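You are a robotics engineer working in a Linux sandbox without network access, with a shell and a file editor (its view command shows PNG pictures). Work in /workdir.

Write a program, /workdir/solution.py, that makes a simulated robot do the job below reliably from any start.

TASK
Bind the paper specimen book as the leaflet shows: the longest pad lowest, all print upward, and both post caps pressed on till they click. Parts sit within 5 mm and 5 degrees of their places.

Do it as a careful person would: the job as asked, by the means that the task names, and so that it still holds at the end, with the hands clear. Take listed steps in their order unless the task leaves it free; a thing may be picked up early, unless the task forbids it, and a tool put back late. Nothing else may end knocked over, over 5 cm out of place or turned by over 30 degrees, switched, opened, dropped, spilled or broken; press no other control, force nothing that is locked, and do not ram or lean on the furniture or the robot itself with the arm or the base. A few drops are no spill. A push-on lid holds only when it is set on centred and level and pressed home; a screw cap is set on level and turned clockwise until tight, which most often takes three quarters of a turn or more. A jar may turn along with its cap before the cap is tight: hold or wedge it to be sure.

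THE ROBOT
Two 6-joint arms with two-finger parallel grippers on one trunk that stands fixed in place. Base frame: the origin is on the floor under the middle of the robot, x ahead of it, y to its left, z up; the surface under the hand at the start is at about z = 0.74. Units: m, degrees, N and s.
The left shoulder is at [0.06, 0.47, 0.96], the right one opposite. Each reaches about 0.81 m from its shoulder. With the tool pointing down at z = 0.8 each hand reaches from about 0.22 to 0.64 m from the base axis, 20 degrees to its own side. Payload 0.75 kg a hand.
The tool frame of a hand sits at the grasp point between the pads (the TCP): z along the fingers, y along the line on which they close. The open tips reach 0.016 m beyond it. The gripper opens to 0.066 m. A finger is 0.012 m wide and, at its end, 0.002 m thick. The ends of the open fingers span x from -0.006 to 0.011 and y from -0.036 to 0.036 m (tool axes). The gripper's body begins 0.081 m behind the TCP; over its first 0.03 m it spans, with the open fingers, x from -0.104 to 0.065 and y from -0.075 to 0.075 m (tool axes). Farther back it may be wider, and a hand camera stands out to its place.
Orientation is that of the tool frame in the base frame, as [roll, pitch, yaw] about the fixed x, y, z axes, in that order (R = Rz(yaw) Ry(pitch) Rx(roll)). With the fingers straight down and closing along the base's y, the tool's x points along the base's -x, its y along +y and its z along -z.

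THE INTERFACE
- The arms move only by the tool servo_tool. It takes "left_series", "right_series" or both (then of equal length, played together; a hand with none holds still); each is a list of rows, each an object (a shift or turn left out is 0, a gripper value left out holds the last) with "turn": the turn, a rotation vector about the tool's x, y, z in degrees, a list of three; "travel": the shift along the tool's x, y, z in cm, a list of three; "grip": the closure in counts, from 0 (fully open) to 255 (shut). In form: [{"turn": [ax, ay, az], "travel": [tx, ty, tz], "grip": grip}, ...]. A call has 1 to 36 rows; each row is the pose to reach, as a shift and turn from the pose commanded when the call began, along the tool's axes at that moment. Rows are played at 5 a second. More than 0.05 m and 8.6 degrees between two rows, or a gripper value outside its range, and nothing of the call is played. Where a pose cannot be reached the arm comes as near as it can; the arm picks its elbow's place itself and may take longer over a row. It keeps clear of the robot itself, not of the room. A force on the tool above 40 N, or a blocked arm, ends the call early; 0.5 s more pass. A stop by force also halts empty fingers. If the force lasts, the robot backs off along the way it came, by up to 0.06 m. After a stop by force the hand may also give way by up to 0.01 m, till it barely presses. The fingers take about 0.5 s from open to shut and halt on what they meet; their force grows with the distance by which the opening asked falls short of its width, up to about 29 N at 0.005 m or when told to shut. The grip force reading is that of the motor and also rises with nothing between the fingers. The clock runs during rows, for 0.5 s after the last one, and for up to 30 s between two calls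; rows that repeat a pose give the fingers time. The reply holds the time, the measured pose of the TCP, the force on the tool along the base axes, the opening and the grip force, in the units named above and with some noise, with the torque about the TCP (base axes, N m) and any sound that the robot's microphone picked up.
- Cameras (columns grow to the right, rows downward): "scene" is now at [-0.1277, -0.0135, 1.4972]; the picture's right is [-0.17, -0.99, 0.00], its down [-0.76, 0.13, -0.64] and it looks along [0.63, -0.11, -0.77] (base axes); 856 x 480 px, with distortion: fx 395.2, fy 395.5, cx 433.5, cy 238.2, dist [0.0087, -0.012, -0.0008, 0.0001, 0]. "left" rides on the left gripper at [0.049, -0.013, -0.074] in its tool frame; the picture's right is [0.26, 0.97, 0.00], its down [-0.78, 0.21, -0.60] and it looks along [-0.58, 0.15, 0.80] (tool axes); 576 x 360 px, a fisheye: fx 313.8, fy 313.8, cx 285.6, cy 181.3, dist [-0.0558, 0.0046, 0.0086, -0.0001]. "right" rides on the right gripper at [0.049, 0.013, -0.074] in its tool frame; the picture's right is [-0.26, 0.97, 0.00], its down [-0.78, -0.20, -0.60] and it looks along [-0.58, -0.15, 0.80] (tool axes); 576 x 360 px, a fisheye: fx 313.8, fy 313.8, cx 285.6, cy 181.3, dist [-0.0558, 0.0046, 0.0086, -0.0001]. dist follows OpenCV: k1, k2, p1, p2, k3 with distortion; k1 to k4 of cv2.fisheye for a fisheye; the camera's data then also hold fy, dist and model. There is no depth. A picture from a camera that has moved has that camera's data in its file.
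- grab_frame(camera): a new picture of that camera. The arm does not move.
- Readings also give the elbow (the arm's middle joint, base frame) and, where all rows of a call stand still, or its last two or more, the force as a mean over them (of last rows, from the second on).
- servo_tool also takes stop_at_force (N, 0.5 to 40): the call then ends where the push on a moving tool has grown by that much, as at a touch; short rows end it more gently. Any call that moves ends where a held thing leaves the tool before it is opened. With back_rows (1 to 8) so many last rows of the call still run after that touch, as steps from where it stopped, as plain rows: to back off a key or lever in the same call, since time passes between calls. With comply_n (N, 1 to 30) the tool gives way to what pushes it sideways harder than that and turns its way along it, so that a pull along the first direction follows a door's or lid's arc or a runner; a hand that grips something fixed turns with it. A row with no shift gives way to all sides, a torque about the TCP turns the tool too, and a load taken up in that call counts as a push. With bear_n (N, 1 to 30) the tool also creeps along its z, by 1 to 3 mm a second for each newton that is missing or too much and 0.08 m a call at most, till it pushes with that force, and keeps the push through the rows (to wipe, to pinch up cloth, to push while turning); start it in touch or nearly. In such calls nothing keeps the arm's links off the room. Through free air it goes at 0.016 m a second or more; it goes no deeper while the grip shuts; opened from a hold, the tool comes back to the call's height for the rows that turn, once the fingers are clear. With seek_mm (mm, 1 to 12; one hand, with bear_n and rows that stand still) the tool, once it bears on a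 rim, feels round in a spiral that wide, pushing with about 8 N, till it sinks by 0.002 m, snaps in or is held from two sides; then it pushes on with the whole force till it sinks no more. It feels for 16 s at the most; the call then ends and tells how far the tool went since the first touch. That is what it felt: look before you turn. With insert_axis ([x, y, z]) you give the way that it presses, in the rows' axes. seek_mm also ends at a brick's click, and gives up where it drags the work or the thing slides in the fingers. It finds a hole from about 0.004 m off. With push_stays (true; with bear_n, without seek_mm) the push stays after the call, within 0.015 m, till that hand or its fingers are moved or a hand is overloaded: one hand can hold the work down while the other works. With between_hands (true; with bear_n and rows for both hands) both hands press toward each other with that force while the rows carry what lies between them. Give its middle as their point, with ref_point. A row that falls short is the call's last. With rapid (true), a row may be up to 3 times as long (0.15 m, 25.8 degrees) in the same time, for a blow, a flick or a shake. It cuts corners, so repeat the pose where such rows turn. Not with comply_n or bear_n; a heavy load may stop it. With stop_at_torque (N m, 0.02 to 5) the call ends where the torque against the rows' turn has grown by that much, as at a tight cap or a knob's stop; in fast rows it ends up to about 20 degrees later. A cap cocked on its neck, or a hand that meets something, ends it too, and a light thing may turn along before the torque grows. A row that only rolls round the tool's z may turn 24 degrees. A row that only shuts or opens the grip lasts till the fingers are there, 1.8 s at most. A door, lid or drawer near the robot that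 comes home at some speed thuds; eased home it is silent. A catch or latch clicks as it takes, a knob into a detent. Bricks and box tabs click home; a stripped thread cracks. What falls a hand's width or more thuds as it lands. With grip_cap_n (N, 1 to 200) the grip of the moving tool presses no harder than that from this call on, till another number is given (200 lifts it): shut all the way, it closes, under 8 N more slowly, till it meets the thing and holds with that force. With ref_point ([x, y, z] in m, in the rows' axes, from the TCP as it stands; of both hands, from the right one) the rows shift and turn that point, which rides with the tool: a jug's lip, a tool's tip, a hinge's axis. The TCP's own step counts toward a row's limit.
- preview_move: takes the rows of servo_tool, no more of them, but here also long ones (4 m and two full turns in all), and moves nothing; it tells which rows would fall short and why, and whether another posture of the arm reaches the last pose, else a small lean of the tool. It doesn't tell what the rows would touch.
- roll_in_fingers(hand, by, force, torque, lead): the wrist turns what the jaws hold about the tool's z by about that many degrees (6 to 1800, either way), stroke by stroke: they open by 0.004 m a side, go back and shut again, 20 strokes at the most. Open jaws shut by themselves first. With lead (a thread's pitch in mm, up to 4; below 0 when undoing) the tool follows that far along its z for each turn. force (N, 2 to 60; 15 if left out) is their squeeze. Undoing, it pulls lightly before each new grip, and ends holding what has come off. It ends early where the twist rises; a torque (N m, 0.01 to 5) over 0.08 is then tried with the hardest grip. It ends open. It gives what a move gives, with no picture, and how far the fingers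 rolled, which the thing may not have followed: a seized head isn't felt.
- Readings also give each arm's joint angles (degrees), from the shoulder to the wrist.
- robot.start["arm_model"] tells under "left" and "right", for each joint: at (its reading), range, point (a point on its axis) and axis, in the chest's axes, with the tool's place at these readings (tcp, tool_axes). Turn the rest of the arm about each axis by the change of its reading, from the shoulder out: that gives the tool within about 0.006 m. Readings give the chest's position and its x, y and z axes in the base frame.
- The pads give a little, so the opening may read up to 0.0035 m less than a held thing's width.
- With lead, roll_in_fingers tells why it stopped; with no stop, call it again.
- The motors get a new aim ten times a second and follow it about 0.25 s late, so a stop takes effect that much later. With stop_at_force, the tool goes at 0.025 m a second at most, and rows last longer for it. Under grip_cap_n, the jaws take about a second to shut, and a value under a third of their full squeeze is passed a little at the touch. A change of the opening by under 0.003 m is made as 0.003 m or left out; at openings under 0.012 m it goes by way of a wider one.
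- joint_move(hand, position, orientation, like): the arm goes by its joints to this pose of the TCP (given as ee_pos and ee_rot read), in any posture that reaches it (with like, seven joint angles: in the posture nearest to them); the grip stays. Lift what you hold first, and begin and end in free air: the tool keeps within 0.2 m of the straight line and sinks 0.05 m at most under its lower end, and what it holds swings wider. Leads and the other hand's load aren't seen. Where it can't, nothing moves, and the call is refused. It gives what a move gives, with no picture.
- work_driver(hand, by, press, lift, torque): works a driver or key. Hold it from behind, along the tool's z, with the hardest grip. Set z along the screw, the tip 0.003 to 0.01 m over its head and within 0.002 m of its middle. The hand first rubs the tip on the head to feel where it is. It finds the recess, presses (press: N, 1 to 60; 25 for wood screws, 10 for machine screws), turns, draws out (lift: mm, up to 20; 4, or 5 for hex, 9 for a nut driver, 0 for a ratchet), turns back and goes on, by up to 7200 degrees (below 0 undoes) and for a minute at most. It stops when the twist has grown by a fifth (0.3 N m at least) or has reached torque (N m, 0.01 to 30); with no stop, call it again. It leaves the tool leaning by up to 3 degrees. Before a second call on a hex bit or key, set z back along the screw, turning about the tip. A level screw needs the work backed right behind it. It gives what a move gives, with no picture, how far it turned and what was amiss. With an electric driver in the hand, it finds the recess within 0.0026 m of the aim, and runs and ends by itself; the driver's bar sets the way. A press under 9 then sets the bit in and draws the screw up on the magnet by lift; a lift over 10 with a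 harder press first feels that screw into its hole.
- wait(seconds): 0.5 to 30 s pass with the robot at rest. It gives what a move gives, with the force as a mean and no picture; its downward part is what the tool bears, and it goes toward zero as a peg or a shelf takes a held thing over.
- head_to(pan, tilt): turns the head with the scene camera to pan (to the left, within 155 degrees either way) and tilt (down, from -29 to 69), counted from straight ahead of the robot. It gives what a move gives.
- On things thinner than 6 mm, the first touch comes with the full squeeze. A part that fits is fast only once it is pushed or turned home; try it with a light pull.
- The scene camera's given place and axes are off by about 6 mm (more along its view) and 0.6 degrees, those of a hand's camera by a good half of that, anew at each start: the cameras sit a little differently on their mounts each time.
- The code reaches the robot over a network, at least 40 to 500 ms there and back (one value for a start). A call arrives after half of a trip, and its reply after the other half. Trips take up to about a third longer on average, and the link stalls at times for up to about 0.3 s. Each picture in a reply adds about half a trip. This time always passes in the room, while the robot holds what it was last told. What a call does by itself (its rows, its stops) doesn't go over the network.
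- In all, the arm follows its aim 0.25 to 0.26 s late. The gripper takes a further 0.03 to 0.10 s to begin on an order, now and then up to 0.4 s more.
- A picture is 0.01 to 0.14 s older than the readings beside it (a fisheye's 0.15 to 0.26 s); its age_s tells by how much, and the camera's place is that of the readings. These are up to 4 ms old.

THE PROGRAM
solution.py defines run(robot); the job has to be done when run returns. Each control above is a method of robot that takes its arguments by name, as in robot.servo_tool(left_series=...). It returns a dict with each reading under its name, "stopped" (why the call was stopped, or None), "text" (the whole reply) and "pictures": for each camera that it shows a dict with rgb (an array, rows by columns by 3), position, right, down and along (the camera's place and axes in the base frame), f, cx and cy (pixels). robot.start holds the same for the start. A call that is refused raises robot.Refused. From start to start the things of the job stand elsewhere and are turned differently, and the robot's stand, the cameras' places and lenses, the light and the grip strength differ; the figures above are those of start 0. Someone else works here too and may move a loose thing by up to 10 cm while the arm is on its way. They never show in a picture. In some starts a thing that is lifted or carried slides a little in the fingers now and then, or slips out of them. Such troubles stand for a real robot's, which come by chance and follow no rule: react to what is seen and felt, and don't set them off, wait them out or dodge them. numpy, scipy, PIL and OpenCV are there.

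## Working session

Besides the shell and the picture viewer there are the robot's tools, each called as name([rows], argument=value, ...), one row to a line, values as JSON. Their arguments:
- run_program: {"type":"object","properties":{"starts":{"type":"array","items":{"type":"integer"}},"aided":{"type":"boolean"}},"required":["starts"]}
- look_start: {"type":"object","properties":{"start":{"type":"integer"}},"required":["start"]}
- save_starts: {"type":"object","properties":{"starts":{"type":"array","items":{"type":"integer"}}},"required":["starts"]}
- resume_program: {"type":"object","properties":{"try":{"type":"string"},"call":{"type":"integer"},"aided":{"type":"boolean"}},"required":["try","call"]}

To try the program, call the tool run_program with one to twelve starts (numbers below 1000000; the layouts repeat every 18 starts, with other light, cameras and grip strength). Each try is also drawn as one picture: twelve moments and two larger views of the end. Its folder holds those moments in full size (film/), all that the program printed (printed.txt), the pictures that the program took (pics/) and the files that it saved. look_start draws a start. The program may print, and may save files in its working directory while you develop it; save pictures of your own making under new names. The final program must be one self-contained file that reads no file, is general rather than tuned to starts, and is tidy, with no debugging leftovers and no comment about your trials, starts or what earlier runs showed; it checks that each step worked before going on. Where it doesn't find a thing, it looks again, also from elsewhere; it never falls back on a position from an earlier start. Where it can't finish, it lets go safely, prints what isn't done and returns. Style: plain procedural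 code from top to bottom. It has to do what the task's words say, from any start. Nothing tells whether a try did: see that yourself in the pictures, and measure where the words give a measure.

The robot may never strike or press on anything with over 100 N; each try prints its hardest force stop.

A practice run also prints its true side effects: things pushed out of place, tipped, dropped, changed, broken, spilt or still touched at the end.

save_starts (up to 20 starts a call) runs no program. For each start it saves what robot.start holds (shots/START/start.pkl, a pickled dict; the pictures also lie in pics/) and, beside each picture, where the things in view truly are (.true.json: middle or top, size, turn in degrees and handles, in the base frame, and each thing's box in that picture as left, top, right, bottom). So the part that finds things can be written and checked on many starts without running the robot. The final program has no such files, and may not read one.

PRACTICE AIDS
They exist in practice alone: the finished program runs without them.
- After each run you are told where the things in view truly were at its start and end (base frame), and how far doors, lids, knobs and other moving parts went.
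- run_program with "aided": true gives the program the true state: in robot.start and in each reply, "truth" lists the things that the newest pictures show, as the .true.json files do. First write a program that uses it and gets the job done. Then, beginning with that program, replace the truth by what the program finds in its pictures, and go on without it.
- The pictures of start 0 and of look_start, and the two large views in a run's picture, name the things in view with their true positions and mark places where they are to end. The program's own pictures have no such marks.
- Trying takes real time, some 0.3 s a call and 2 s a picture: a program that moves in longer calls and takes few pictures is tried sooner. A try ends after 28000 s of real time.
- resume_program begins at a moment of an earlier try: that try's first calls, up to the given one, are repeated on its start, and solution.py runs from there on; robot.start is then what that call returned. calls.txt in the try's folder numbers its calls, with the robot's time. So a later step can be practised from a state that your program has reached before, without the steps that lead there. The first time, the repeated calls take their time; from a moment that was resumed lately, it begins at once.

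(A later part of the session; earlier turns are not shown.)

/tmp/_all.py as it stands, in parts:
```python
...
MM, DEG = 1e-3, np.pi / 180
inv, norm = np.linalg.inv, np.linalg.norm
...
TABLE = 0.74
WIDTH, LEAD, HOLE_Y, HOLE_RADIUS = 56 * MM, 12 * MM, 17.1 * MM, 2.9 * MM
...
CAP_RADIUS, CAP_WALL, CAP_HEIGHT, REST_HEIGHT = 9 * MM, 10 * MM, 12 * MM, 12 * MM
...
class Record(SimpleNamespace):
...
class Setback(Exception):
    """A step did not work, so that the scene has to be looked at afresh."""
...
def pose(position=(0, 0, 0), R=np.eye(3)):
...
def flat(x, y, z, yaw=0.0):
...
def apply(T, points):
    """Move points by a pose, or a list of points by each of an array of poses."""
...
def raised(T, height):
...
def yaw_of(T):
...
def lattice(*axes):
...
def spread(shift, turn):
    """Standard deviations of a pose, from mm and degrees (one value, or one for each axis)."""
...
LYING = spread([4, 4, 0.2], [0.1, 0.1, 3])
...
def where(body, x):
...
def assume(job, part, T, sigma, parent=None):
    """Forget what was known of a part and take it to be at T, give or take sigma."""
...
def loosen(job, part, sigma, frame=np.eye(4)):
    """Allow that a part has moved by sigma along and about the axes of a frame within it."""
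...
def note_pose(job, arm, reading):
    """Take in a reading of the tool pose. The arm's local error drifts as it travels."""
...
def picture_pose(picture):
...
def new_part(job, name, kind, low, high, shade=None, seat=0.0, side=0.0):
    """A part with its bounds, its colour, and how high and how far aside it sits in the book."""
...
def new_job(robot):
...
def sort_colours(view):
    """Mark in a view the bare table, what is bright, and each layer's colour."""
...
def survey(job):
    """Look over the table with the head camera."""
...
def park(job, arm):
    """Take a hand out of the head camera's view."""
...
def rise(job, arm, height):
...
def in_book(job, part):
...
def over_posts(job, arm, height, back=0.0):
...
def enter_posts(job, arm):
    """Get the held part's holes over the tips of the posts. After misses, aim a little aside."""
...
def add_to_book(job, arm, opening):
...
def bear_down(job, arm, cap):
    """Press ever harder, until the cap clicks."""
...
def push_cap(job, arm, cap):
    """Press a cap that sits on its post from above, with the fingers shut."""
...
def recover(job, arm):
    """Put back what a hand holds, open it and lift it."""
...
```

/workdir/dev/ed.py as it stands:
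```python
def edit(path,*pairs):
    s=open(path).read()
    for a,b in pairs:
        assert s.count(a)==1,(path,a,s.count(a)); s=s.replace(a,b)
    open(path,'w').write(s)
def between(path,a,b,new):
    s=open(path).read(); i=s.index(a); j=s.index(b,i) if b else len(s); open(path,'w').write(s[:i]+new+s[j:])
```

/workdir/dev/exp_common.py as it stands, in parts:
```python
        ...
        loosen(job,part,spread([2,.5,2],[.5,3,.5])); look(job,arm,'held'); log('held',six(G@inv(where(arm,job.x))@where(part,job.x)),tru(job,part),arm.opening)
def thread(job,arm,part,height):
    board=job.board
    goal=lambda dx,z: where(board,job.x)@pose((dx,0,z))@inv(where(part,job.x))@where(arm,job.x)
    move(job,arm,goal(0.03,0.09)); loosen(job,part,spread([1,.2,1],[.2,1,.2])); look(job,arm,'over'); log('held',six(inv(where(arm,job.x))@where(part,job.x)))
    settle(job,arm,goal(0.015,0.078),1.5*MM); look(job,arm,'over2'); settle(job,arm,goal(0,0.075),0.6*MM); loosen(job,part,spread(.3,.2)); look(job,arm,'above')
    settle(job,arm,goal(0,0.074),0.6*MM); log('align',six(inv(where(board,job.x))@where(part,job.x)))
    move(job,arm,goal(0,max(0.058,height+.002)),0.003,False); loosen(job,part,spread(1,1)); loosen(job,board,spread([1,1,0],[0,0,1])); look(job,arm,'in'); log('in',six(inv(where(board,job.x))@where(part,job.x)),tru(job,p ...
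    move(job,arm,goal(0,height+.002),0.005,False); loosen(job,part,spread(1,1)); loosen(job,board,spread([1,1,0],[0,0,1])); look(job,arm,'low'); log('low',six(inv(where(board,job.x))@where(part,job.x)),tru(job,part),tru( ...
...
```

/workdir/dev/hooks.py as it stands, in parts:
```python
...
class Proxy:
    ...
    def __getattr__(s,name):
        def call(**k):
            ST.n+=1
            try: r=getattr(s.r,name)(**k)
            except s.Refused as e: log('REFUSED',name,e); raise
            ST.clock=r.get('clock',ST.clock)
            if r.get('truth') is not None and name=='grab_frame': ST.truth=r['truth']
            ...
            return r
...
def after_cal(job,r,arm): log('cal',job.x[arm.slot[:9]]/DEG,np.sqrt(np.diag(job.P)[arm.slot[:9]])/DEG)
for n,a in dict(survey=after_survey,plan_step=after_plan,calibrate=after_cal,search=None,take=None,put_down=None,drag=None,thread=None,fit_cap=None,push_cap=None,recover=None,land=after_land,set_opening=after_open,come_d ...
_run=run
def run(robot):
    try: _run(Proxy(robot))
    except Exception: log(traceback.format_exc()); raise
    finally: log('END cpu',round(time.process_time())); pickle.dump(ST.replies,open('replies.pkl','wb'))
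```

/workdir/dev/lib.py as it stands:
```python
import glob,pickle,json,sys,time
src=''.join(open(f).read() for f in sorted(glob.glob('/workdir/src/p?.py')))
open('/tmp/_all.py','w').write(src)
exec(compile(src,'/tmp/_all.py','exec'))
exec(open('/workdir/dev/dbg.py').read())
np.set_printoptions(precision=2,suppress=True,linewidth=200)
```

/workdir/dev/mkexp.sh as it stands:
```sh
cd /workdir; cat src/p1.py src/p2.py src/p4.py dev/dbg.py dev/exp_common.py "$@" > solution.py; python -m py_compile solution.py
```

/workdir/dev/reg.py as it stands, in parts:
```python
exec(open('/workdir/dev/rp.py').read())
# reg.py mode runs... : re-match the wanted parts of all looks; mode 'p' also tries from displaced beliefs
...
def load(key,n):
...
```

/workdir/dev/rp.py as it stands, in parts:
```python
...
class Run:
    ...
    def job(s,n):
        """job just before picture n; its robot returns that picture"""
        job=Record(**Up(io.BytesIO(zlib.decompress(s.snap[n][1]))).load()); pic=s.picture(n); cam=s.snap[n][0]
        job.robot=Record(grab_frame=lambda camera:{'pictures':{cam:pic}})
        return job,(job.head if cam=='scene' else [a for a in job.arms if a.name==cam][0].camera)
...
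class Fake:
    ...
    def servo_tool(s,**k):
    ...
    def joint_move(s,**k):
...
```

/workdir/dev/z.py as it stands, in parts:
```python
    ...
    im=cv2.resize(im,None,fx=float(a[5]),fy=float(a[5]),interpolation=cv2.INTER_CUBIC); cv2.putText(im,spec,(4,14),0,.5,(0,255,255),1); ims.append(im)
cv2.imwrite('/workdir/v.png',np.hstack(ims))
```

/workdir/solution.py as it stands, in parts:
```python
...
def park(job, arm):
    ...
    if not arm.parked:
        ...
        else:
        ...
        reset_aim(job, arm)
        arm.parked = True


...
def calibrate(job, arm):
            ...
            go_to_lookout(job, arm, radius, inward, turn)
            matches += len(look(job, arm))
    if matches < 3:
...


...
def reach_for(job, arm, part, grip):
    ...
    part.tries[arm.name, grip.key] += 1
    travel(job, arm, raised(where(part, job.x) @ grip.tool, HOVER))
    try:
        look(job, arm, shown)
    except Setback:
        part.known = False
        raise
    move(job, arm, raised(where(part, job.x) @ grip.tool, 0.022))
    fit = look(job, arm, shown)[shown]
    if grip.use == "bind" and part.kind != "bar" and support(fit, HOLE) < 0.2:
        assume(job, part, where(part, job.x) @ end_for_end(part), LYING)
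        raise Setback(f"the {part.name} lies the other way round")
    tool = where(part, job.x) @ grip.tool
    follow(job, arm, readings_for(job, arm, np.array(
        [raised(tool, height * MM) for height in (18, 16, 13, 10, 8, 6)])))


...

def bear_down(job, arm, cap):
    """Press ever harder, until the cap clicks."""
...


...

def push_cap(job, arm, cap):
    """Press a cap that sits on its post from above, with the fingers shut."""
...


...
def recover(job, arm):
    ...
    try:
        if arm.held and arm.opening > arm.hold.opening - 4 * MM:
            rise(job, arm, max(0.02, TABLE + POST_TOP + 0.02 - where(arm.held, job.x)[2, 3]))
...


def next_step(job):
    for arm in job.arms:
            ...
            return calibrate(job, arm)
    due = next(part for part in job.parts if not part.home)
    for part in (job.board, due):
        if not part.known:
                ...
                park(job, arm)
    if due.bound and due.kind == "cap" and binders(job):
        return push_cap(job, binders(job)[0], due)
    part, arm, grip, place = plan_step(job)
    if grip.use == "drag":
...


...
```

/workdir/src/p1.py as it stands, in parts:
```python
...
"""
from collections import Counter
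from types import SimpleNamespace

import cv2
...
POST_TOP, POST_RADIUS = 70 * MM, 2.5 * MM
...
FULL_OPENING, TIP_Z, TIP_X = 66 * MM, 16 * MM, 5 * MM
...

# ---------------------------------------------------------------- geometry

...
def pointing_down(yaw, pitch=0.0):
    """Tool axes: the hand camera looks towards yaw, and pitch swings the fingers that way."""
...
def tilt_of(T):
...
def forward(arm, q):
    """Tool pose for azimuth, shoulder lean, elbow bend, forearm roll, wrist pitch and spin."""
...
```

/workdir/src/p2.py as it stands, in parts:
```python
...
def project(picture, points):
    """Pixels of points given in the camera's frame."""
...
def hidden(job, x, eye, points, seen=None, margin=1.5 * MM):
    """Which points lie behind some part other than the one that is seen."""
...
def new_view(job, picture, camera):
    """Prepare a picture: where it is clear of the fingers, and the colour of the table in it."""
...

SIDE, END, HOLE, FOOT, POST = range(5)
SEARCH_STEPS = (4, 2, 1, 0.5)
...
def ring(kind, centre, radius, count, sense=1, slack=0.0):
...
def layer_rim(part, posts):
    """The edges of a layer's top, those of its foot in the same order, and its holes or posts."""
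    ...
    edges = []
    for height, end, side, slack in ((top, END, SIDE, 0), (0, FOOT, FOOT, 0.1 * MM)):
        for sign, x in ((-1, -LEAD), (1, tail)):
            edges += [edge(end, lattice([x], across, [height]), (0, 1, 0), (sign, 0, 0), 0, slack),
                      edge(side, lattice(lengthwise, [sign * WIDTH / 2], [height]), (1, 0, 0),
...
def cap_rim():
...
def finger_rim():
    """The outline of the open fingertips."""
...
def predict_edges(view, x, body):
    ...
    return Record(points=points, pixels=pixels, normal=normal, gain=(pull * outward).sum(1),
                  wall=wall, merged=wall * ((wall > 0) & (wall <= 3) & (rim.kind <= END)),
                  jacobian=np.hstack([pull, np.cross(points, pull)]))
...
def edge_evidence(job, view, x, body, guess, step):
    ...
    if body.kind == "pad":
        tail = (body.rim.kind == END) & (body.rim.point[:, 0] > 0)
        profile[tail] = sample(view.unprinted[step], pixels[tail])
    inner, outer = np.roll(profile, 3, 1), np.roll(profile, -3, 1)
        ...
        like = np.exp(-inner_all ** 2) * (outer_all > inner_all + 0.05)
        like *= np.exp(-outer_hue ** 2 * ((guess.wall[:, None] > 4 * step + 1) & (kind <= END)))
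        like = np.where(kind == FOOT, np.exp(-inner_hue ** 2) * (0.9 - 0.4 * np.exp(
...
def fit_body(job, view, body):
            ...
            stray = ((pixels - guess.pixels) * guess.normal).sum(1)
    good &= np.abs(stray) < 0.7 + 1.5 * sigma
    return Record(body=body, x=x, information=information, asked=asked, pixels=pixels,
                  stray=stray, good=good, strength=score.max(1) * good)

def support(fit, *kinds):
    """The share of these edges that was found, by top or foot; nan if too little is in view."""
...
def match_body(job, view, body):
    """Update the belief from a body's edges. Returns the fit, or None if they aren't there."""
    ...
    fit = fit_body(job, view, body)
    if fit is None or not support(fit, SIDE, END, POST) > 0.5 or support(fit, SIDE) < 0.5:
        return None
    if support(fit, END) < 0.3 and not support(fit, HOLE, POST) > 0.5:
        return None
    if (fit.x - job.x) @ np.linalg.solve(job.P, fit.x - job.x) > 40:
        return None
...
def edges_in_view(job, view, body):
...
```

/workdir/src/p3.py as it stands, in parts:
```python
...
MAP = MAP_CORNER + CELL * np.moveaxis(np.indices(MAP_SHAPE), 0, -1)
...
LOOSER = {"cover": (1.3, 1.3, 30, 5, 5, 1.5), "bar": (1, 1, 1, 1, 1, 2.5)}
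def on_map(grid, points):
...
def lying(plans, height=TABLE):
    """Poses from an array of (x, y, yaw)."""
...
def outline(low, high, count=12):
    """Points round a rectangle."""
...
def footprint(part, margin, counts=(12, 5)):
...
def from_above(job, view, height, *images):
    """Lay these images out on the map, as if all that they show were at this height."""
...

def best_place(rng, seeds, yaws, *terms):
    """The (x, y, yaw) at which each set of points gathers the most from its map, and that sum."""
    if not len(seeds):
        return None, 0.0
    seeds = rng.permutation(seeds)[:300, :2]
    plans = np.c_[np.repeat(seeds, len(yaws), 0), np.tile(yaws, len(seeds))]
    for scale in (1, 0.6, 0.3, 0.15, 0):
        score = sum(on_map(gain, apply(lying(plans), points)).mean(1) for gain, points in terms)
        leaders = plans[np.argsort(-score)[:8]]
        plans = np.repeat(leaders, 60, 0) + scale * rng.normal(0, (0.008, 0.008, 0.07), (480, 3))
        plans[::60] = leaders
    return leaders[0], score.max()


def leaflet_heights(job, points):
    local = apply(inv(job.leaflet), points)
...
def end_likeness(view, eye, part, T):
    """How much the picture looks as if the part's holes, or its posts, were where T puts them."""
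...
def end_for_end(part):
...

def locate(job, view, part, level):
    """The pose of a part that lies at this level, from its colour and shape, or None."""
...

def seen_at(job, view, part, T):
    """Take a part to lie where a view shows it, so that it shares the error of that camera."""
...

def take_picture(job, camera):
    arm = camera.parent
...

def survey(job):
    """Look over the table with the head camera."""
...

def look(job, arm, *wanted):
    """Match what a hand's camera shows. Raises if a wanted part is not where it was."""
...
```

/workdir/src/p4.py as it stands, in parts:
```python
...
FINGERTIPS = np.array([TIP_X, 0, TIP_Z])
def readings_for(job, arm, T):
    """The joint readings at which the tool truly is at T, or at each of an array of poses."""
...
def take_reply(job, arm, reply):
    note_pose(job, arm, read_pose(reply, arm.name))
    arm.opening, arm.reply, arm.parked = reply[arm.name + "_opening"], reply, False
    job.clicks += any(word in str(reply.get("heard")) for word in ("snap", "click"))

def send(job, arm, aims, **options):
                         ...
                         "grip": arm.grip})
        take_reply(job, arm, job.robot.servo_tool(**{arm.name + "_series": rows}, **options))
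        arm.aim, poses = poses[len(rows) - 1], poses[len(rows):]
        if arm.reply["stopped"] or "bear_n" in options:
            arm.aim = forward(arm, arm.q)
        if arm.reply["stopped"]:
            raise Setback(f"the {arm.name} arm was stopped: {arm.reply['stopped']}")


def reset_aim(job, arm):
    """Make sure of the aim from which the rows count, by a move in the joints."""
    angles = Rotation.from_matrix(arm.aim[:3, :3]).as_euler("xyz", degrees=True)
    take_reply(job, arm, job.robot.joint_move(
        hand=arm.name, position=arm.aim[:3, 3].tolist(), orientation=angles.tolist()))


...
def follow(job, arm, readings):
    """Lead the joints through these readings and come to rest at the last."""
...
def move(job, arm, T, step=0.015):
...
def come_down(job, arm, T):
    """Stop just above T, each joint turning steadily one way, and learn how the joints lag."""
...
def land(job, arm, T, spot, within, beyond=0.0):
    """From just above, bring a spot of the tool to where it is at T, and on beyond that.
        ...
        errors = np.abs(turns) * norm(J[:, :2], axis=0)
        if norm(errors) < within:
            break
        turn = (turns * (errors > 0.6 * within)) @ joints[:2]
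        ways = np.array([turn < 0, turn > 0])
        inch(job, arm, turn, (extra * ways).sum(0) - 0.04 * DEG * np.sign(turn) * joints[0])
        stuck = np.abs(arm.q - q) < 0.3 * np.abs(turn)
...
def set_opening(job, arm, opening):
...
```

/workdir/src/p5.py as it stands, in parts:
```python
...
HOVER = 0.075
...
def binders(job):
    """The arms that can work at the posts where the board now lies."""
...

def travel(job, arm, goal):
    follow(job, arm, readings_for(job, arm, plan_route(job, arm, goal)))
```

```bash
cd /workdir && python - <<'E'
exec(open('dev/ed.py').read())
edit('src/p2.py',
("SIDE, END, HOLE, FOOT, POST = range(5)","SIDE, HEAD, TAIL, HOLE, FOOT, POST = range(6)"),
("""    for height, end, side, slack in ((top, END, SIDE, 0), (0, FOOT, FOOT, 0.1 * MM)):
        for sign, x in ((-1, -LEAD), (1, tail)):
""","""    for height, side, ends, slack in ((top, SIDE, (HEAD, TAIL), 0), (0, FOOT, [FOOT] * 2, 1e-4)):
        for sign, x, end in zip((-1, 1), (-LEAD, tail), ends):
"""),
("(rim.kind <= END)),","(rim.kind <= TAIL)),"),
("""        tail = (body.rim.kind == END) & (body.rim.point[:, 0] > 0)
""","""        tail = body.rim.kind == TAIL
"""),
("& (kind <= END)))","& (kind <= TAIL)))"),
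("""    good &= np.abs(stray) < 0.7 + 1.5 * sigma
    return Record(body=body, x=x, information=information, asked=asked, pixels=pixels,
                  stray=stray, good=good, strength=score.max(1) * good)""",
"""    good &= (np.abs(stray) < 0.7 + 1.5 * sigma) & (score.max(1) > 0.2)
    return Record(body=body, x=x, information=information, asked=asked, pixels=pixels, good=good)"""),
("""    if fit is None or not support(fit, SIDE, END, POST) > 0.5 or support(fit, SIDE) < 0.5:
        return None
    if support(fit, END) < 0.3 and not support(fit, HOLE, POST) > 0.5:
        return None
""","""    if fit is None or not support(fit, SIDE, HEAD, TAIL, POST) > 0.45:
        return None
    if support(fit, SIDE) < 0.45 or support(fit, HOLE) < 0.35 or support(fit, POST) < 0.5:
        return None
    if (support(fit, HEAD) < 0.25 or support(fit, HEAD, TAIL) < 0.25) and not (
            support(fit, HOLE, POST) > 0.7):
        return None
"""))
between('src/p3.py','def best_place','def leaflet_heights','''def best_place(rng, seeds, yaws, *terms):
    """The (x, y, yaw) at which each set of points gathers the most from its map, and that sum."""
    if not len(seeds):
        return None, 0.0
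    seeds = rng.permutation(seeds)[:6000 // len(yaws), :2]
    plans = np.c_[np.repeat(seeds, len(yaws), 0), np.tile(yaws, len(seeds))]
    for scale in (1, 0.6, 0.3, 0.15, 0):
        score = sum(on_map(gain, apply(lying(plans), points)).mean(1) for gain, points in terms)
        leaders = plans[np.argsort(-score)[:8]]
        plans = np.repeat(leaders, 60, 0) + scale * rng.normal(0, (0.008, 0.008, 0.07), (480, 3))
        plans[::60] = leaders
    return leaders[0], score.max()


''')
between('src/p3.py','def locate(job','def seen_at','''def open_spots(job, view, part, marked):
    """Those of the marked cells of the map at which a part may be looked for."""
    spots = np.c_[MAP[marked], np.full(marked.sum(), TABLE)]
    spots = spots[leaflet_heights(job, spots + (0.01, 0, 0)) <= TABLE]
    eye = where(view.camera, job.x)[:3, 3]
    return spots if part.bound else spots[~hidden(job, job.x, eye, spots, part, 3 * MM)]


def locate_cap(job, view, cap):
    """The pose of a cap, from its glint amid bare table, or None. Its last place comes first."""
    grey, bare = from_above(job, view, TABLE + CAP_HEIGHT, view.rgb.mean(2), view.bare)
    detail = grey - cv2.medianBlur(np.uint8(grey), 21)
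    glint, plain = np.clip(detail / 40, 0, 1), bare * (np.abs(detail) < 15)
    dark = np.clip(-cv2.erode(detail, np.ones((3, 3))) / 25, 0, 1)
    last = norm(MAP - where(cap, job.x)[:2, 3], axis=2) < 12 * MM
    plan, score = best_place(
        job.rng, open_spots(job, view, cap, glint > 0.6), [0],
        (glint * (1 + 0.3 * last), ring(SIDE, 0, 2 * MM, 8)["point"]),
        (0.7 * dark, ring(SIDE, 0, 10 * MM, 16)["point"]),
        (plain - 1, ring(SIDE, 0, 21 * MM, 24)["point"]))
    locate_cap.score = score
    return lying(plan) if score > 0.8 else None


def locate_layer(job, view, part, level):
    """The pose of a layer from its colour and shape, or None. Bound pads show as steps."""
    own, bare, shown = from_above(job, view, level + part.high[2], view.marks[part.name],
                                  view.bare & ~view.bright, True)
    half, middle = (part.high - part.low) / 2, (part.low[0] + part.high[0]) / 2
    terms = [(gain, np.concatenate([outline(-half - d * MM, half + d * MM) for d in margins]))
             for gain, margins in ((own - bare + 0.5 * (1 - shown), (0, -8)),
                                   (0.5 * bare - own + 0.3 * (1 - shown), (4, 9)))]
    steps = job.parts[1:job.parts.index(part)] if part.bound else []
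    for pad in steps:
        colour, = from_above(job, view, TABLE + pad.seat + pad.high[2], view.marks[pad.name])
        strip = lattice(pad.high[0] - middle - np.r_[4, 9, 14] * MM, np.arange(-2, 3) * 0.01, [0])
        terms.append(((colour - 0.3) / len(steps), strip))
    believed = where(part, job.x)
    plan, score = best_place(job.rng, open_spots(job, view, part, own > 0.5),
                             yaw_of(believed) + np.arange(-80, 91, 10) * DEG, *terms)
    locate_layer.score = score
    if score < 0.82:
        return None
    T = lying(plan, level) @ pose((-middle, 0, 0))
    ways = [T] if part.bound and part is not job.board else [T, T @ end_for_end(part)]
    return max(ways, key=lambda way: end_likeness(view, where(view.camera, job.x), part, way))


''')
between('src/p3.py','def take_picture','def survey','''def command(job, name, **arguments):
    """Call the robot, and listen for clicks."""
    try:
        reply = getattr(job.robot, name)(**arguments)
    except job.robot.Refused as refusal:
        raise Setback(f"the robot refused: {refusal}") from refusal
    job.clicks += any(word in str(reply.get("heard")) for word in ("snap", "click"))
    return reply


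def take_picture(job, camera):
    arm = camera.parent
    name = arm.name if arm else "scene"
    picture = command(job, "grab_frame", camera=name)["pictures"][name]
    if arm:
        note_pose(job, arm, picture_pose(picture) @ inv(camera.anchor))
    else:
        camera.anchor = picture_pose(picture)
    return new_view(job, picture, camera)


def agrees(part, found, believed):
    """Whether a part was found where it was believed to be, either way round."""
    if part.kind == "cap":
        return norm((found - believed)[:2, 3]) < 10 * MM
    middle = (part.low + part.high) / 2
    turn = abs((inv(believed) @ found)[1, 0]) * part.high[0]
    return max(norm((apply(found, middle) - apply(believed, middle))[:2]), turn) < 10 * MM


def find_book(job, view):
    """Find the board, or what is bound so far by its topmost long layer."""
    layer = [part for part in job.parts if part.bound and part.kind not in ("bar", "cap")][-1]
    found = locate_layer(job, view, layer, TABLE + layer.seat)
    if found is not None and not (job.board.known and agrees(layer, found, where(layer, job.x))):
        seen_at(job, view, job.board, raised(found, -layer.seat))
        job.board.tries.clear()


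def find_parts(job, view, parts):
    """Find these loose parts. One that doesn't show is still taken to be where it was."""
    eye = where(view.camera, job.x)[:3, 3]
    earlier = {part: where(part, job.x) for part in parts if part.known}
    for part in parts:
        part.known = False
    for part, T in earlier.items():
        if hidden(job, job.x, eye, apply(raised(T, part.high[2]), footprint(part, 0))).mean() > 0.3:
            part.known = True
    for part in [part for part in parts if not part.known]:
        found = locate_cap(job, view, part) if part.kind == "cap" else locate_layer(
            job, view, part, TABLE + (part.kind == "cover") * REST_HEIGHT / 2)
        if found is not None:
            if part in earlier and agrees(part, found, earlier[part]):
                found = earlier[part]
            else:
                part.tries.clear()
            seen_at(job, view, part, found)
    for part in earlier:
        part.known = True


''')
between('src/p3.py','def look(job',None,'''def match_anew(job, view, part):
    """Match a part that may have been pushed a little, or that lies the other way round."""
    if part.parent and not part.bound:
        loosen(job, part, spread(4, 5))
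        return match_body(job, view, part)
    body = job.board if part.bound and part.kind != "cap" else part
    T, parent = where(body, job.x), body.parent
    starts = [flat(x * MM, y * MM, 0) for x, y in ((0, 0), (14, 0), (-14, 0), (0, 10), (0, -10))]
    if body.kind in ("pad", "cover") or body is job.top is job.board:
        starts.insert(1, end_for_end(body))
    for start in starts:
        assume(job, body, T @ start, LYING * LOOSER.get(body.kind, 1), parent)
        fit = match_body(job, view, part)
        if fit and start[0, 0] < 0:
            raise Setback(f"the {part.name} lies the other way round")
        if fit:
            return fit
    assume(job, body, T, LYING, parent)
    body.known = parent is not None


def look(job, arm, *wanted):
    """Match what a hand's camera shows. Raises if a wanted part is not where it was."""
    view = take_picture(job, arm.camera)
    if arm.grip == 0:
        match_body(job, view, arm.fingers)
    for part in wanted:
        if not (match_body(job, view, part) or match_anew(job, view, part)):
            raise Setback(f"the {part.name} is not where it was")
    others = {part: edges_in_view(job, view, part) * (1 + 3 * (part is job.top))
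              for part in job.parts if part.known and part not in wanted and part.kind != "cap"}
    others = [part for part in sorted(others, key=others.get, reverse=True) if others[part] > 40]
    return sum(bool(match_body(job, view, part)) for part in others[:4])


''')
E
grep -n "END\b" src/*.py dev/*.py | cut -c1-120; cat dev/t5.py
```

```text
dev/c5.py:15:    s=' '.join(p.name[:5]+':'+('--' if f is None else '/'.join('.' if np.isnan(support(f,k)) else f'{suppor
dev/c5.py:19:    elif None in F or support(F[0],END)<.7 or (t and norm(err_of(job,W[0],t))>8): print(n,s,err_of(job,W[0]
dev/hooks.py:66:        log('look',' '.join(('*' if b in wanted else '')+b.name.split()[0][:5]+':'+('--' if f is None el
dev/hooks.py:89:    finally: log('END cpu',round(time.process_time())); pickle.dump(ST.replies,open('replies.pkl','wb'))
dev/reg.py:18:def sup(f): return '--' if f is None else '/'.join('.' if np.isnan(support(f,k)) else f'{support(f,k)*9.49
dev/reg2.py:5:    for m in (rim.kind==SIDE,(rim.kind==END)&(rim.point[:,0]<0),(rim.kind==END)&(rim.point[:,0]>0),rim.kin
exec(open('/workdir/dev/lib.py').read())
def sc(s):
    if s<0:
        d=pickle.load(open(f'runs/005_start{-s%18}/log2.pkl','rb')); return d['start'],d['scenes'][0]['pictures']['scene'],d['scenes'][0]['truth']
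    st=pickle.load(open(f'shots/{s}/start.pkl','rb')); return st,st['pictures']['scene'],json.load(open(f'shots/{s}/pics/000_scene.true.json'))['things']
ims=[]; show=list(map(int,sys.argv[2:]))
for s in eval(sys.argv[1]):
    st,pic,tr=sc(s); job=new_job(Record(start=st)); tp=true_poses(job,tr); t0=time.time()
    cam=new_body(job,'camera',spread(4,.4),None,picture_pose(pic)); view=new_view(job,pic,cam); sort_colours(view)
    job.leaflet=locate_leaflet(job,view); lf=[t for t in tr if 'leaflet' in t['name']]; out=''
    if job.leaflet is None: out+='NOLEAF '; job.leaflet=flat(.7,0,TABLE)
    elif lf: out+=str(np.round((inv(job.leaflet)@flat(*lf[0]['centre'][:2],TABLE,lf[0]['yaw']*DEG+np.pi/2))[:2,3]*1000))
    job.parts[7].rests_on=REST_HEIGHT
    for p in job.parts:
        T=locate(job,view,p,TABLE+p.rests_on)
        if T is None: out+=f' {p.name[:3]}:-({p.score:.2f})' if p.name in tp else ''; continue
        assume(job,p,T,LYING)
        c=[v for k,v in tp.items() if k==p.name or (p.kind=='cap' and 'cap' in k)]
        if not c: out+=f' {p.name[:3]}:?{p.score:.2f}'; continue
        e=min([as_six(inv(v)@T) for v in c],key=lambda e:norm(e[:2]))/spread(1,1); y=abs(e[5]) if p.kind!='cap' else 0
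        if p.kind=='bar': y=min(y,180-y)
        if norm(e[:2])>40 or y>6 or p.score<1.0: out+=f' {p.name[:3]}:{p.score:.2f},{norm(e[:2]):.0f}mm,{y:.0f}d'
    print(s,f'{time.time()-t0:.1f}s',out)
    if s in show:
        im=np.uint8(np.dstack(from_above(job,view,.745,*np.moveaxis(view.rgb,2,0)[::-1]))); b=bare_table(job,view); im[b,1]=im[b,1]*1.3
        for p in job.parts:
            if p.known:
                for u in ((apply(where(p,job.x),np.r_[outline(p.low,p.high),[[0,0,0]]])[:,:2]-MAP_CORNER)/CELL).round().astype(int): im[u[0],u[1]]=(0,0,255)
        for u in ((apply(job.leaflet,lattice([0],np.linspace(-.21,.21,50),[0]))[:,:2]-MAP_CORNER)/CELL).round().astype(int): im[u[0],u[1]]=(0,0,255)
        ims.append(im[::-1,::-1][40:300])
if ims: cv2.imwrite('v.png',np.vstack([np.hstack(ims[i:i+2]) for i in range(0,len(ims),2)]))
```

```bash
cd /workdir && python - <<'E'
exec(open('dev/ed.py').read())
edit('dev/rp.py',("job.robot=Record(grab_frame=lambda camera:{'pictures':{cam:pic}})","job.robot=Record(grab_frame=lambda camera:{'pictures':{cam:pic}},Refused=KeyError); job.clicks=getattr(job,'clicks',0)\n        for p in job.parts: p.rim=cap_rim() if p.kind=='cap' else layer_rim(p,p is job.top)\n        for a in job.arms: a.fingers.rim=finger_rim()"))
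E
export OMP_NUM_THREADS=1 OPENBLAS_NUM_THREADS=1; time COLD=1 python dev/regs.py s 14 16:1 16:3 16:6 16:9 | tail -70
```

```text
('14', 659)  first:? secon:? [] false 0.79
('14', 660)  first:? secon:? [] false 0.75
('14', 661)  first:? secon:? [] false 0.76
('14', 662)  first:? secon:? [] false 0.76
('16:1', 6)  [1.54 1.4 ] false 0.93
('16:1', 13)  [1.54 1.43] false 0.92
('16:1', 22)  [1.54 1.42] false 1.09
('16:1', 45)  [1.53 1.42] false 1.04
('16:1', 65)  [1.54 1.4 ] false 0.97
('16:1', 89)  [1.54 1.4 ] false 1.01
('16:1', 116)  [1.53 1.41] false 1.01
('16:1', 129)  [1.54 1.41] false 1.02
('16:1', 149)  [1.54 1.4 ] false 1.01
('16:1', 176)  [1.53 1.42] false 1.03
('16:1', 221)  [1.54 1.43] false 1.04
('16:1', 246)  [1.54 1.42] false 1.02
('16:1', 264)  [1.54 1.43] false 1.03
('16:1', 297)  [1.54 1.43] false 1.08
('16:1', 338)  [1.52 1.42] false 1.04
('16:1', 360)  [1.53 1.42] false 1.01
('16:1', 368)  [1.52 1.42] false 1.00
('16:1', 390)  [1.48 1.43] false 1.05
('16:1', 398)  [1.47 1.43] false 0.96
('16:1', 406)  [1.48 1.43] false 1.06
('16:1', 414)  [1.48 1.43] false 1.07
('16:1', 422)  [1.48 1.43] false 0.97
('16:1', 450)  [1.43] false 1.07
('16:1', 458)  [1.41] false 1.03
('16:3', 6)  [1.5  1.48] false 1.19
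('16:3', 15)  [1.49 1.49] false 1.22
('16:3', 26)  yello:[10. 10.] [1.49 1.48] false 1.16
('16:3', 42)  yello:[13. 11.] [1.52 1.49] false 1.01
('16:3', 60)  yello:[13. 10.] [1.52 1.49] false 1.06
('16:3', 82)  yello:[13. 10.] [1.48 1.5 ] false 1.08
('16:3', 108)  yello:[10.  9.] [1.49 1.47] false 1.04
('16:3', 124)  [1.5  1.48] false 1.02
('16:3', 152)  [1.5  1.46] false 1.02
('16:3', 174)  [1.5  1.46] false 1.11
('16:3', 184)  [1.51 1.47] false 0.80
('16:3', 204)  [1.49 1.44] false 1.03
('16:3', 214)  [1.5  1.45] false 0.94
('16:3', 233)  [1.5  1.45] false 1.17
('16:3', 243)  [1.51 1.46] false 0.80
('16:3', 261)  [1.5  1.44] false 1.12
('16:6', 6)  [1.4  1.38] false 0.86
('16:6', 13)  [1.42 1.4 ] false 0.85
('16:6', 22)  [1.41 1.39] false 0.87
('16:6', 50)  [1.41 1.39] false 0.87
('16:6', 74)  [1.43 1.4 ] false 0.93
('16:6', 93)  [1.4  1.38] false 0.99
('16:6', 118)  [1.42 1.38] false 0.93
('16:6', 149)  [1.4 1.4] false 0.93
('16:6', 172)  [1.42 1.3 ] false 0.90
('16:6', 191)  [1.41 1.29] false 1.04
('16:6', 217)  [1.41 1.26] false 0.84
('16:6', 247)  [1.4  1.19] false 0.91
('16:6', 273)  [1.39 1.2 ] false 0.90
('16:6', 294)  [1.39 1.19] false 0.92
('16:6', 323)  [1.11] false 0.89
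('16:9', 6)  [1.51 1.39] false 0.77
('16:9', 15)  [1.52 1.37] false 0.93
('16:9', 24)  [1.52 1.4 ] false 0.76
('16:9', 50)  [1.51 1.4 ] false 0.98
('16:9', 80)  [1.5 1.4] false 0.98
('16:9', 99)  [1.52 1.39] false 1.00
('16:9', 123)  [1.5 1.4] false 0.98
('16:9', 164)  [1.51 1.38] false 0.93
('16:9', 179)  [1.49 1.39] false 0.91
('16:9', 203)  [1.5 1.4] false 0.87
128 true caps [1.11 1.35 1.42] false [0.98 1.15 1.23]
real	1m46.057s
user	3m18.143s
sys	0m3.865s
```

```bash
cd /workdir && cat > dev/capv.py <<'E'
exec(open('/workdir/dev/rp.py').read())
ims=[]
for spec in sys.argv[1:]:
    key,n=spec.rsplit('/',1); n=int(n)
    if key=='s':
        st=pickle.load(open(f'/workdir/shots/{n}/start.pkl','rb')); job=new_job(Record(start=st,grab_frame=lambda camera:st,Refused=KeyError))
    else: job,cam=Run(key).job(n)
    survey(job); v=take_picture(job,job.head); sort_colours(v)
    extra=new_part(job,'x','cap',job.parts[-1].low,job.parts[-1].high); T=locate_cap(job,v,extra); row=[]
    for P in [where(p,job.x) for p in job.parts[-2:]]+[T if T is not None else flat(.5,0,.74)]:
        u=project(v.picture,apply(inv(where(job.head,job.x)),P[:3,3]+(0,0,.012)))
        im=cv2.resize(cv2.getRectSubPix(v.picture['rgb'][...,::-1].copy(),(41,41),tuple(map(float,u))),None,fx=4,fy=4,interpolation=cv2.INTER_CUBIC); row.append(im)
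    cv2.putText(row[0],spec,(2,12),0,.45,(0,255,255)); cv2.putText(row[2],'%.2f'%locate_cap.score,(2,12),0,.45,(0,255,255)); ims.append(np.vstack(row))
cv2.imwrite('/workdir/v.png',np.hstack(ims))
E
python dev/capv.py 16:1/22 16:1/414 16:3/15 16:3/233 16:6/191 16:6/323 16:9/99 s/2 s/4 s/11
```

```text
(no output)
```

View /workdir/v.png

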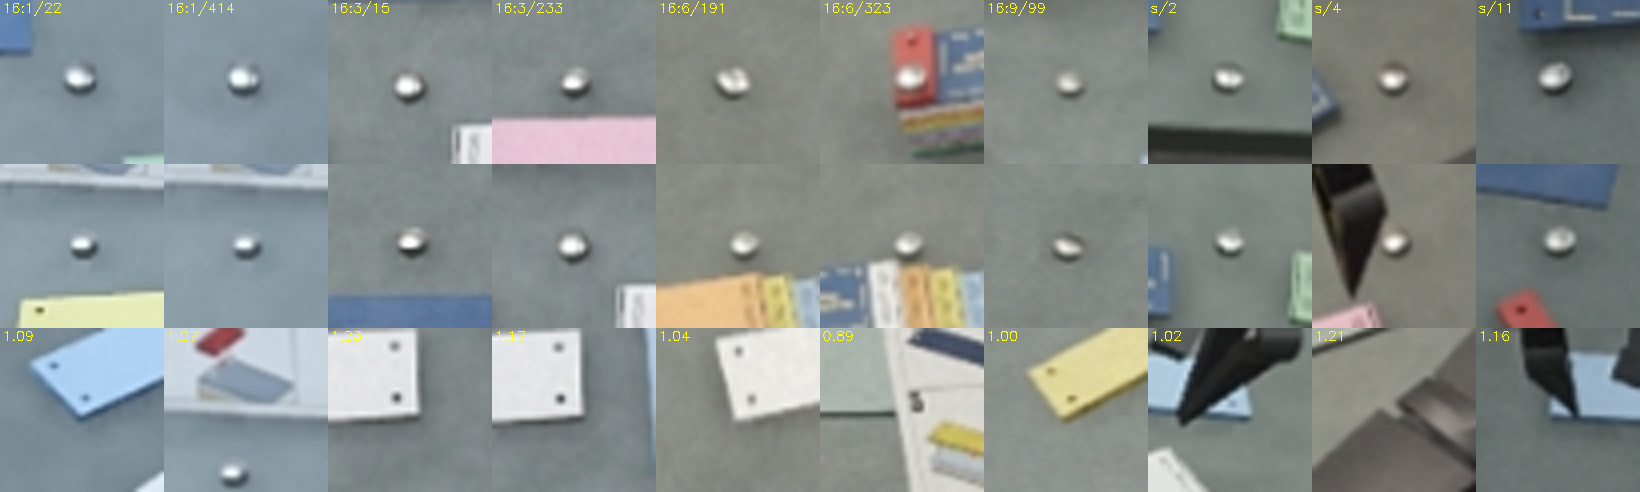

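```bash
cd /workdir && python - <<'E'
exec(open('dev/ed.py').read())
edit('src/p3.py',("""        (0.7 * dark, ring(SIDE, 0, 10 * MM, 16)["point"]),
        (plain - 1, ring(SIDE, 0, 21 * MM, 24)["point"]))""","""        (0.7 * dark, ring(SIDE, 0, 10 * MM, 16)["point"]),
        (-1.5 * np.clip(detail / 20 - 0.5, 0, 1), ring(SIDE, 0, 13 * MM, 16)["point"]),
        (plain - 1, ring(SIDE, 0, 21 * MM, 24)["point"]))"""))
edit('dev/regs.py',("if out or f>0.7 or (sc and min(sc)<0.95)","if (out and 'yello:[1' not in out) or f>0.85 or (sc and min(sc)<1.1)"),("not (k=='16:9' and n>203)","not (k=='16:9' and n>203) and not (k=='14' and n>500)"))
E
export OMP_NUM_THREADS=1 OPENBLAS_NUM_THREADS=1; COLD=1 python dev/regs.py s 14 16:1 16:3 16:6 16:9 | cut -c1-130 | tail -45
```

```text
('s', 0)  orang:? [1.32 1.25] false 0.88
('s', 1)  blue :? [1.55 1.35] false 0.83
('s', 2)  blue :? [1.47 1.33] false 0.94
('s', 3)  blue :? [1.48 1.43] false 0.90
('s', 4)  yello:? [1.54 1.17] false 1.21
('s', 5)  [1.47 1.36] false 0.86
('s', 7)  [1.31 1.31] false 0.94
('s', 8)  falsecap1.29 [1.34] false 0.68
('s', 9)  blue :? [1.48 1.34] false 0.77
('s', 10)  blue :? [1.32 1.28] false 0.75
('s', 11)  blue :? [1.36 1.32] false 1.17
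('s', 12)  blue :? [1.47 1.45] false 0.79
('s', 14)  white:? [1.39 1.31] false 0.78
('s', 16)  blue :? white:? [1.41 1.35] false 0.65
('s', 18)  yello:[-210.  599.] [1.34 1.24] false 0.86
('s', 19)  blue :? [1.3  1.17] false 0.67
('s', 20)  blue :? [1.34 1.3 ] false 0.95
('s', 21)  [1.37 1.37] false 0.91
('s', 23)  yello:? [1.36 1.35] false 0.81
('s', 24)  [1.42 1.34] false 1.06
('s', 25) the leaflet is not to be seen [] false 0.00
('s', 26)  orang:[-96. 585.] [1.4  1.37] false 0.87
('s', 27)  front:? [1.36 1.25] false 0.63
('s', 28)  [1.28 1.28] false 0.91
('s', 30)  front:[ 206. -112.] back :? blue :? white:? [1.35 1.34] false 1.16
('s', 31)  blue :? spine:? secon:? falsecap0.82 [1.3] false 0.74
('s', 32)  [1.4  1.38] false 0.95
('s', 34)  white:? [1.3  1.24] false 0.67
('s', 35)  blue :? [1.39 1.34] false 0.80
('16:3', 6)  [1.5  1.39] false 0.91
('16:3', 15)  [1.49 1.39] false 0.88
('16:3', 108)  yello:[ 9. 10.] [1.49 1.38] false 0.77
('16:3', 152)  [1.5  1.35] false 0.92
('16:3', 174)  [1.5  1.39] false 0.88
('16:3', 184)  [1.51 1.4 ] false 0.94
('16:3', 233)  [1.5  1.35] false 0.94
('16:3', 243)  [1.52 1.37] false 0.89
('16:3', 261)  [1.5  1.36] false 0.90
('16:6', 323)  [1.1] false 0.60
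119 true caps [1.1  1.25 1.38] false [0.7  0.94 1.21]
```

```bash
cd /workdir && grep -h -B6 -A1 "left the tool" runs/*/log.txt | grep -vE "set_opening|land " | cut -c1-200 | head -40; grep -l "left the tool" runs/*/* 2>/dev/null
```

```text
[ 28   63.7]      look finge:9/././. *green:9/9/9/. back:9/9/./. blue:-- spine:9/9/./. white:9/9/./.  err[ 5.3 -5.   0. ] yaw-1 ttilt0
[ 30   66.2]      look finge:9/././. *green:9/9/9/. blue:6/9/./. white:9/9/./. spine:9/9/./.  err[ 5.3 -4.9  0.1] yaw-1 ttilt0
[ 33   72.7]      landed [-0.5 -0.2  0.5] rot [ 0.1  0.3 -0.2] F [2.2, 2.3, -1.2]
[ 34   74.6]      opening 0.0551 33.3
[ 35   76.7]    TEXT stopped in row 6 (right hand): the held thing left the tool; the commanded pose is now the measured one
[ 35   76.7]    SETBACK the right arm was stopped: stopped in row 6 (right hand): the held thing left the tool; the commanded pose is now the measured one
[ 35   76.7]  recover left
--
[110  235.8]      look finge:9/././. *pink:9/9/9/. green:9/9/./9 yello:7/9/9/. orang:8/././.  err[10.2 -3.5  0.2] yaw0 ttilt0
[112  238.3]      look finge:9/././. *pink:9/9/9/. yello:9/9/9/. orang:9/./0/.  err[ 9.9 -3.7  0.1] yaw0 ttilt0
[115  244.9]      landed [ 0.5 -0.1  0.2] rot [-0.1  0.2 -0.2] F [-0.4, 0.8, -1.7]
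[116  246.8]      opening 0.0551 33.3
[117  249.2]    TEXT stopped in row 6 (left hand): the held thing left the tool; the commanded pose is now the measured one
[117  249.2]    SETBACK the left arm was stopped: stopped in row 6 (left hand): the held thing left the tool; the commanded pose is now the measured one
[117  249.2]  recover left
runs/016_start3/log.txt
runs/016_start3/printed.txt
runs/016_start3/replies.pkl
```

```bash
cd /workdir && python - <<'E'
exec(open('dev/ed.py').read())
edit('src/p3.py',("""    locate_cap.score = score
    return lying(plan) if score > 0.8 else None""","""    return lying(plan) if score > 1 else None"""),("    locate_layer.score = score\n",""))
edit('src/p4.py',
("""    job.clicks += any(word in str(reply.get("heard")) for word in ("snap", "click"))
""",""),
("""        take_reply(job, arm, job.robot.servo_tool(**{arm.name + "_series": rows}, **options))
        arm.aim, poses = poses[len(rows) - 1], poses[len(rows):]
        if arm.reply["stopped"] or "bear_n" in options:
            arm.aim = forward(arm, arm.q)
        if arm.reply["stopped"]:
            raise Setback(f"the {arm.name} arm was stopped: {arm.reply['stopped']}")
""","""        reply = command(job, "servo_tool", **{arm.name + "_series": rows}, **options)
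        take_reply(job, arm, reply)
        arm.aim, poses = poses[len(rows) - 1], poses[len(rows):]
        if reply["stopped"] or "bear_n" in options:
            arm.aim = forward(arm, arm.q)
        if reply["stopped"]:
            raise Setback(f"the {arm.name} arm was stopped: {reply['stopped']}")
"""),
("""    arm.opening, arm.reply, arm.parked = reply[arm.name + "_opening"], reply, False
""","""    arm.opening, arm.parked = reply[arm.name + "_opening"], False
"""),
("""    take_reply(job, arm, job.robot.joint_move(
        hand=arm.name, position=arm.aim[:3, 3].tolist(), orientation=angles.tolist()))
""","""    with suppress(Setback):
        take_reply(job, arm, command(job, "joint_move", hand=arm.name, orientation=angles.tolist(),
                                     position=arm.aim[:3, 3].tolist()))
"""),
("""        if norm(errors) < within:
            break
""","""        if norm(errors) < within:
            break
        if norm(errors) > 12 * MM:
            raise Setback(f"the {arm.name} arm does not follow its aim")
"""))
edit('src/p1.py',("from collections import Counter\n","from collections import Counter\nfrom contextlib import suppress\n"))
edit('src/p5.py',("""def travel(job, arm, goal):
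""","""def travel(job, arm, goal):
    if arm.parked:
        reset_aim(job, arm)
"""))
edit('src/p6.py',
("""        reset_aim(job, arm)
        arm.parked = True""","""        arm.parked = True"""),
("matches += len(look(job, arm))","matches += look(job, arm)"),
("""    travel(job, arm, raised(where(part, job.x) @ grip.tool, HOVER))
    try:
        look(job, arm, shown)
    except Setback:
        part.known = False
        raise
    move(job, arm, raised(where(part, job.x) @ grip.tool, 0.022))
    fit = look(job, arm, shown)[shown]
    if grip.use == "bind" and part.kind != "bar" and support(fit, HOLE) < 0.2:
        assume(job, part, where(part, job.x) @ end_for_end(part), LYING)
        raise Setback(f"the {part.name} lies the other way round")
    tool = where(part, job.x) @ grip.tool
    follow(job, arm, readings_for(job, arm, np.array(
        [raised(tool, height * MM) for height in (18, 16, 13, 10, 8, 6)])))
""","""    travel(job, arm, raised(where(part, job.x) @ grip.tool, HOVER))
    look(job, arm, shown)
    move(job, arm, raised(where(part, job.x) @ grip.tool, 0.022))
    look(job, arm, shown)
    tool = where(part, job.x) @ grip.tool
    follow(job, arm, readings_for(job, arm, np.array(
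        [raised(tool, height * MM) for height in (18, 16, 13, 10, 8, 6, 4.5, 3)])))
"""))
between('src/p6.py','def thread(job','def bear_down','''def holds_on(arm):
    return arm.held is not None and arm.opening > arm.hold.opening - 4 * MM


def check_flat(job, arm, part):
    """See from above whether the topmost layer lies flat on the one below."""
    loosen(job, job.board, spread([1.5, 1.5, 0], [0, 0, 1.5]))
    loosen(job, part, spread([0, 0, 2], [1, 2, 1]))
    look(job, arm, part)
    T = in_book(job, part)
    part.home = abs(T[2, 3] - part.seat) < 2.5 * MM and tilt_of(T) < 3 * DEG
    if not part.home:
        raise Setback(f"the {part.name} does not lie flat")


def thread(job, arm):
    """Lower the held layer down the posts on to the book, and let go of it."""
    part = arm.held
    enter_posts(job, arm)
    tips = apply(inv(where(part, job.x)) @ where(arm, job.x), FINGERTIPS)
    height = part.seat + max(0, 0.5 * MM - tips[2])
    for _ in range(3):
        if holds_on(arm) and in_book(job, part)[2, 3] > height + 2.5 * MM:
            with suppress(Setback):
                move(job, arm, over_posts(job, arm, height), 0.004)
    add_to_book(job, arm, FULL_OPENING)
    job.top.rim, part.rim = layer_rim(job.top, posts=False), layer_rim(part, posts=True)
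    job.top = part
    rise(job, arm, TABLE + POST_TOP + 0.02 - apply(where(arm, job.x), FINGERTIPS)[2])
    check_flat(job, arm, part)


''')
between('src/p6.py','def push_cap','# ------------','''def press_home(job, arm, part):
    """Press a part that sits on the posts from above, with the fingers shut."""
    part.tries["press"] += 1
    spot = (0.026 * (part.kind in ("pad", "cover")), part.side, part.seat + part.high[2] + 2 * MM)
    tool = pose(spot, pointing_down(0)) @ pose(-FINGERTIPS)
    travel(job, arm, raised(where(job.board, job.x) @ tool, POST_TOP + 0.035 - spot[2]))
    loosen(job, job.board, spread([4, 4, 0], [0, 0, 3]))
    look(job, arm, job.top)
    set_opening(job, arm, 0)
    move(job, arm, raised(where(job.board, job.x) @ tool, 0.012), 0.006)
    come_down(job, arm, where(job.board, job.x) @ tool)
    land(job, arm, where(job.board, job.x) @ tool, FINGERTIPS, 1 * MM, 5 * MM)
    if part.kind == "cap":
        bear_down(job, arm, part)
    rise(job, arm, POST_TOP + 0.03 - spot[2])
    reset_aim(job, arm)
    set_opening(job, arm, FULL_OPENING)
    if part.kind != "cap":
        check_flat(job, arm, part)
    elif not part.home:
        raise Setback(f"the {part.name} does not click")


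''')
edit('src/p6.py',
("if arm.held and arm.opening > arm.hold.opening - 4 * MM:","if holds_on(arm):"),
("""    due = next(part for part in job.parts if not part.home)
""","""    due = still_to_do(job)[0]
"""),
("""    if due.bound and due.kind == "cap" and binders(job):
        return push_cap(job, binders(job)[0], due)
""","""    if due.bound and binders(job):
        return press_home(job, binders(job)[0], due)
"""),
("""def next_step(job):""","""def still_to_do(job):
    return [part for part in job.parts if not part.home and part.tries["press"] < 3]


def next_step(job):"""))
between('src/p6.py','def run(robot)',None,'''def run(robot):
    job = new_job(robot)
    robot.head_to(pan=0, tilt=50)
    setbacks = 0
    for _ in range(100):
        if not still_to_do(job) or setbacks > 8:
            break
        try:
            next_step(job)
        except Setback as setback:
            print("Setback:", setback)
            setbacks += 1
            for arm in job.arms:
                with suppress(Setback):
                    recover(job, arm)
    for arm in job.arms:
        with suppress(Setback):
            park(job, arm)
    missing = [part.name for part in job.parts if not part.home]
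    print("Not in place: " + ", ".join(missing) if missing else "The book is bound.")
''')
s=open('dev/hooks.py').read()
s=s.replace("arm.reply[","ST.last[").replace("push_cap=None","press_home=None,match_anew=None").replace("            ST.clock=r.get","            if name!='grab_frame': ST.last=r\n            ST.clock=r.get")
open('dev/hooks.py','w').write(s)
E
grep -n "arm.reply" src/*.py; dev/mk.sh; export OMP_NUM_THREADS=1 OPENBLAS_NUM_THREADS=1; N=12 python dev/reg.py p 14 16:1 16:3 16:6 16:9 | grep -v "cap   --" | awk '$0 !~ / -- was --/' | grep -E " -- |perturb|\[" | tail -40
```

```text
ok
14 432 front cover  bound -- was 9/9/./9 moved 8.6
14 516 spine bar  bound -- was 5/6/./. moved 0.4
14 594 spine bar  bound -- was 7/6/./. moved 0.1
14 636 spine bar  bound -- was 7/5/./. moved 0.2
16:1 349 spine bar held  -- was ./8/8/. moved 0.7
16:1 357 spine bar  bound -- was 9/8/./. moved 1.4
perturb 0 right 226 none 13 WRONG 7
perturb 1 right 235 none 7 WRONG 4
perturb 2 right 126 none 112 WRONG 8
perturb 3 right 164 none 75 WRONG 7
perturb 4 right 234 none 7 WRONG 5
perturb 5 right 132 none 107 WRONG 7
14 44 back  b [7 0 0] ././././5 15.4
14 44 back  b [6. 0. 1.] ././././5 15.3
16:1 325 white b [16  0  0] ./3/././. 17.2
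16:3 93 back  b [16  0  0] 8/0/././8 9.3
16:3 93 back  b [ 9.  9. -7.] 7/0/././7 9.2
16:6 61 green b [-16   0   0] 7/./././6 15.3
16:6 203 orang b [-16   0   0] 6/./././5 13.9
16:9 82 blue   [-16   0   0] 9/./7/./. 4.4
16:9 82 blue   [-15.  -9.  -8.] 9/./7/./. 4.5
16:9 84 blue   [7 0 0] 9/./8/./. 4.3
16:9 84 blue   [-7  0  0] 9/./8/./. 4.5
16:9 84 blue   [16  0  0] 9/./8/./. 4.2
```

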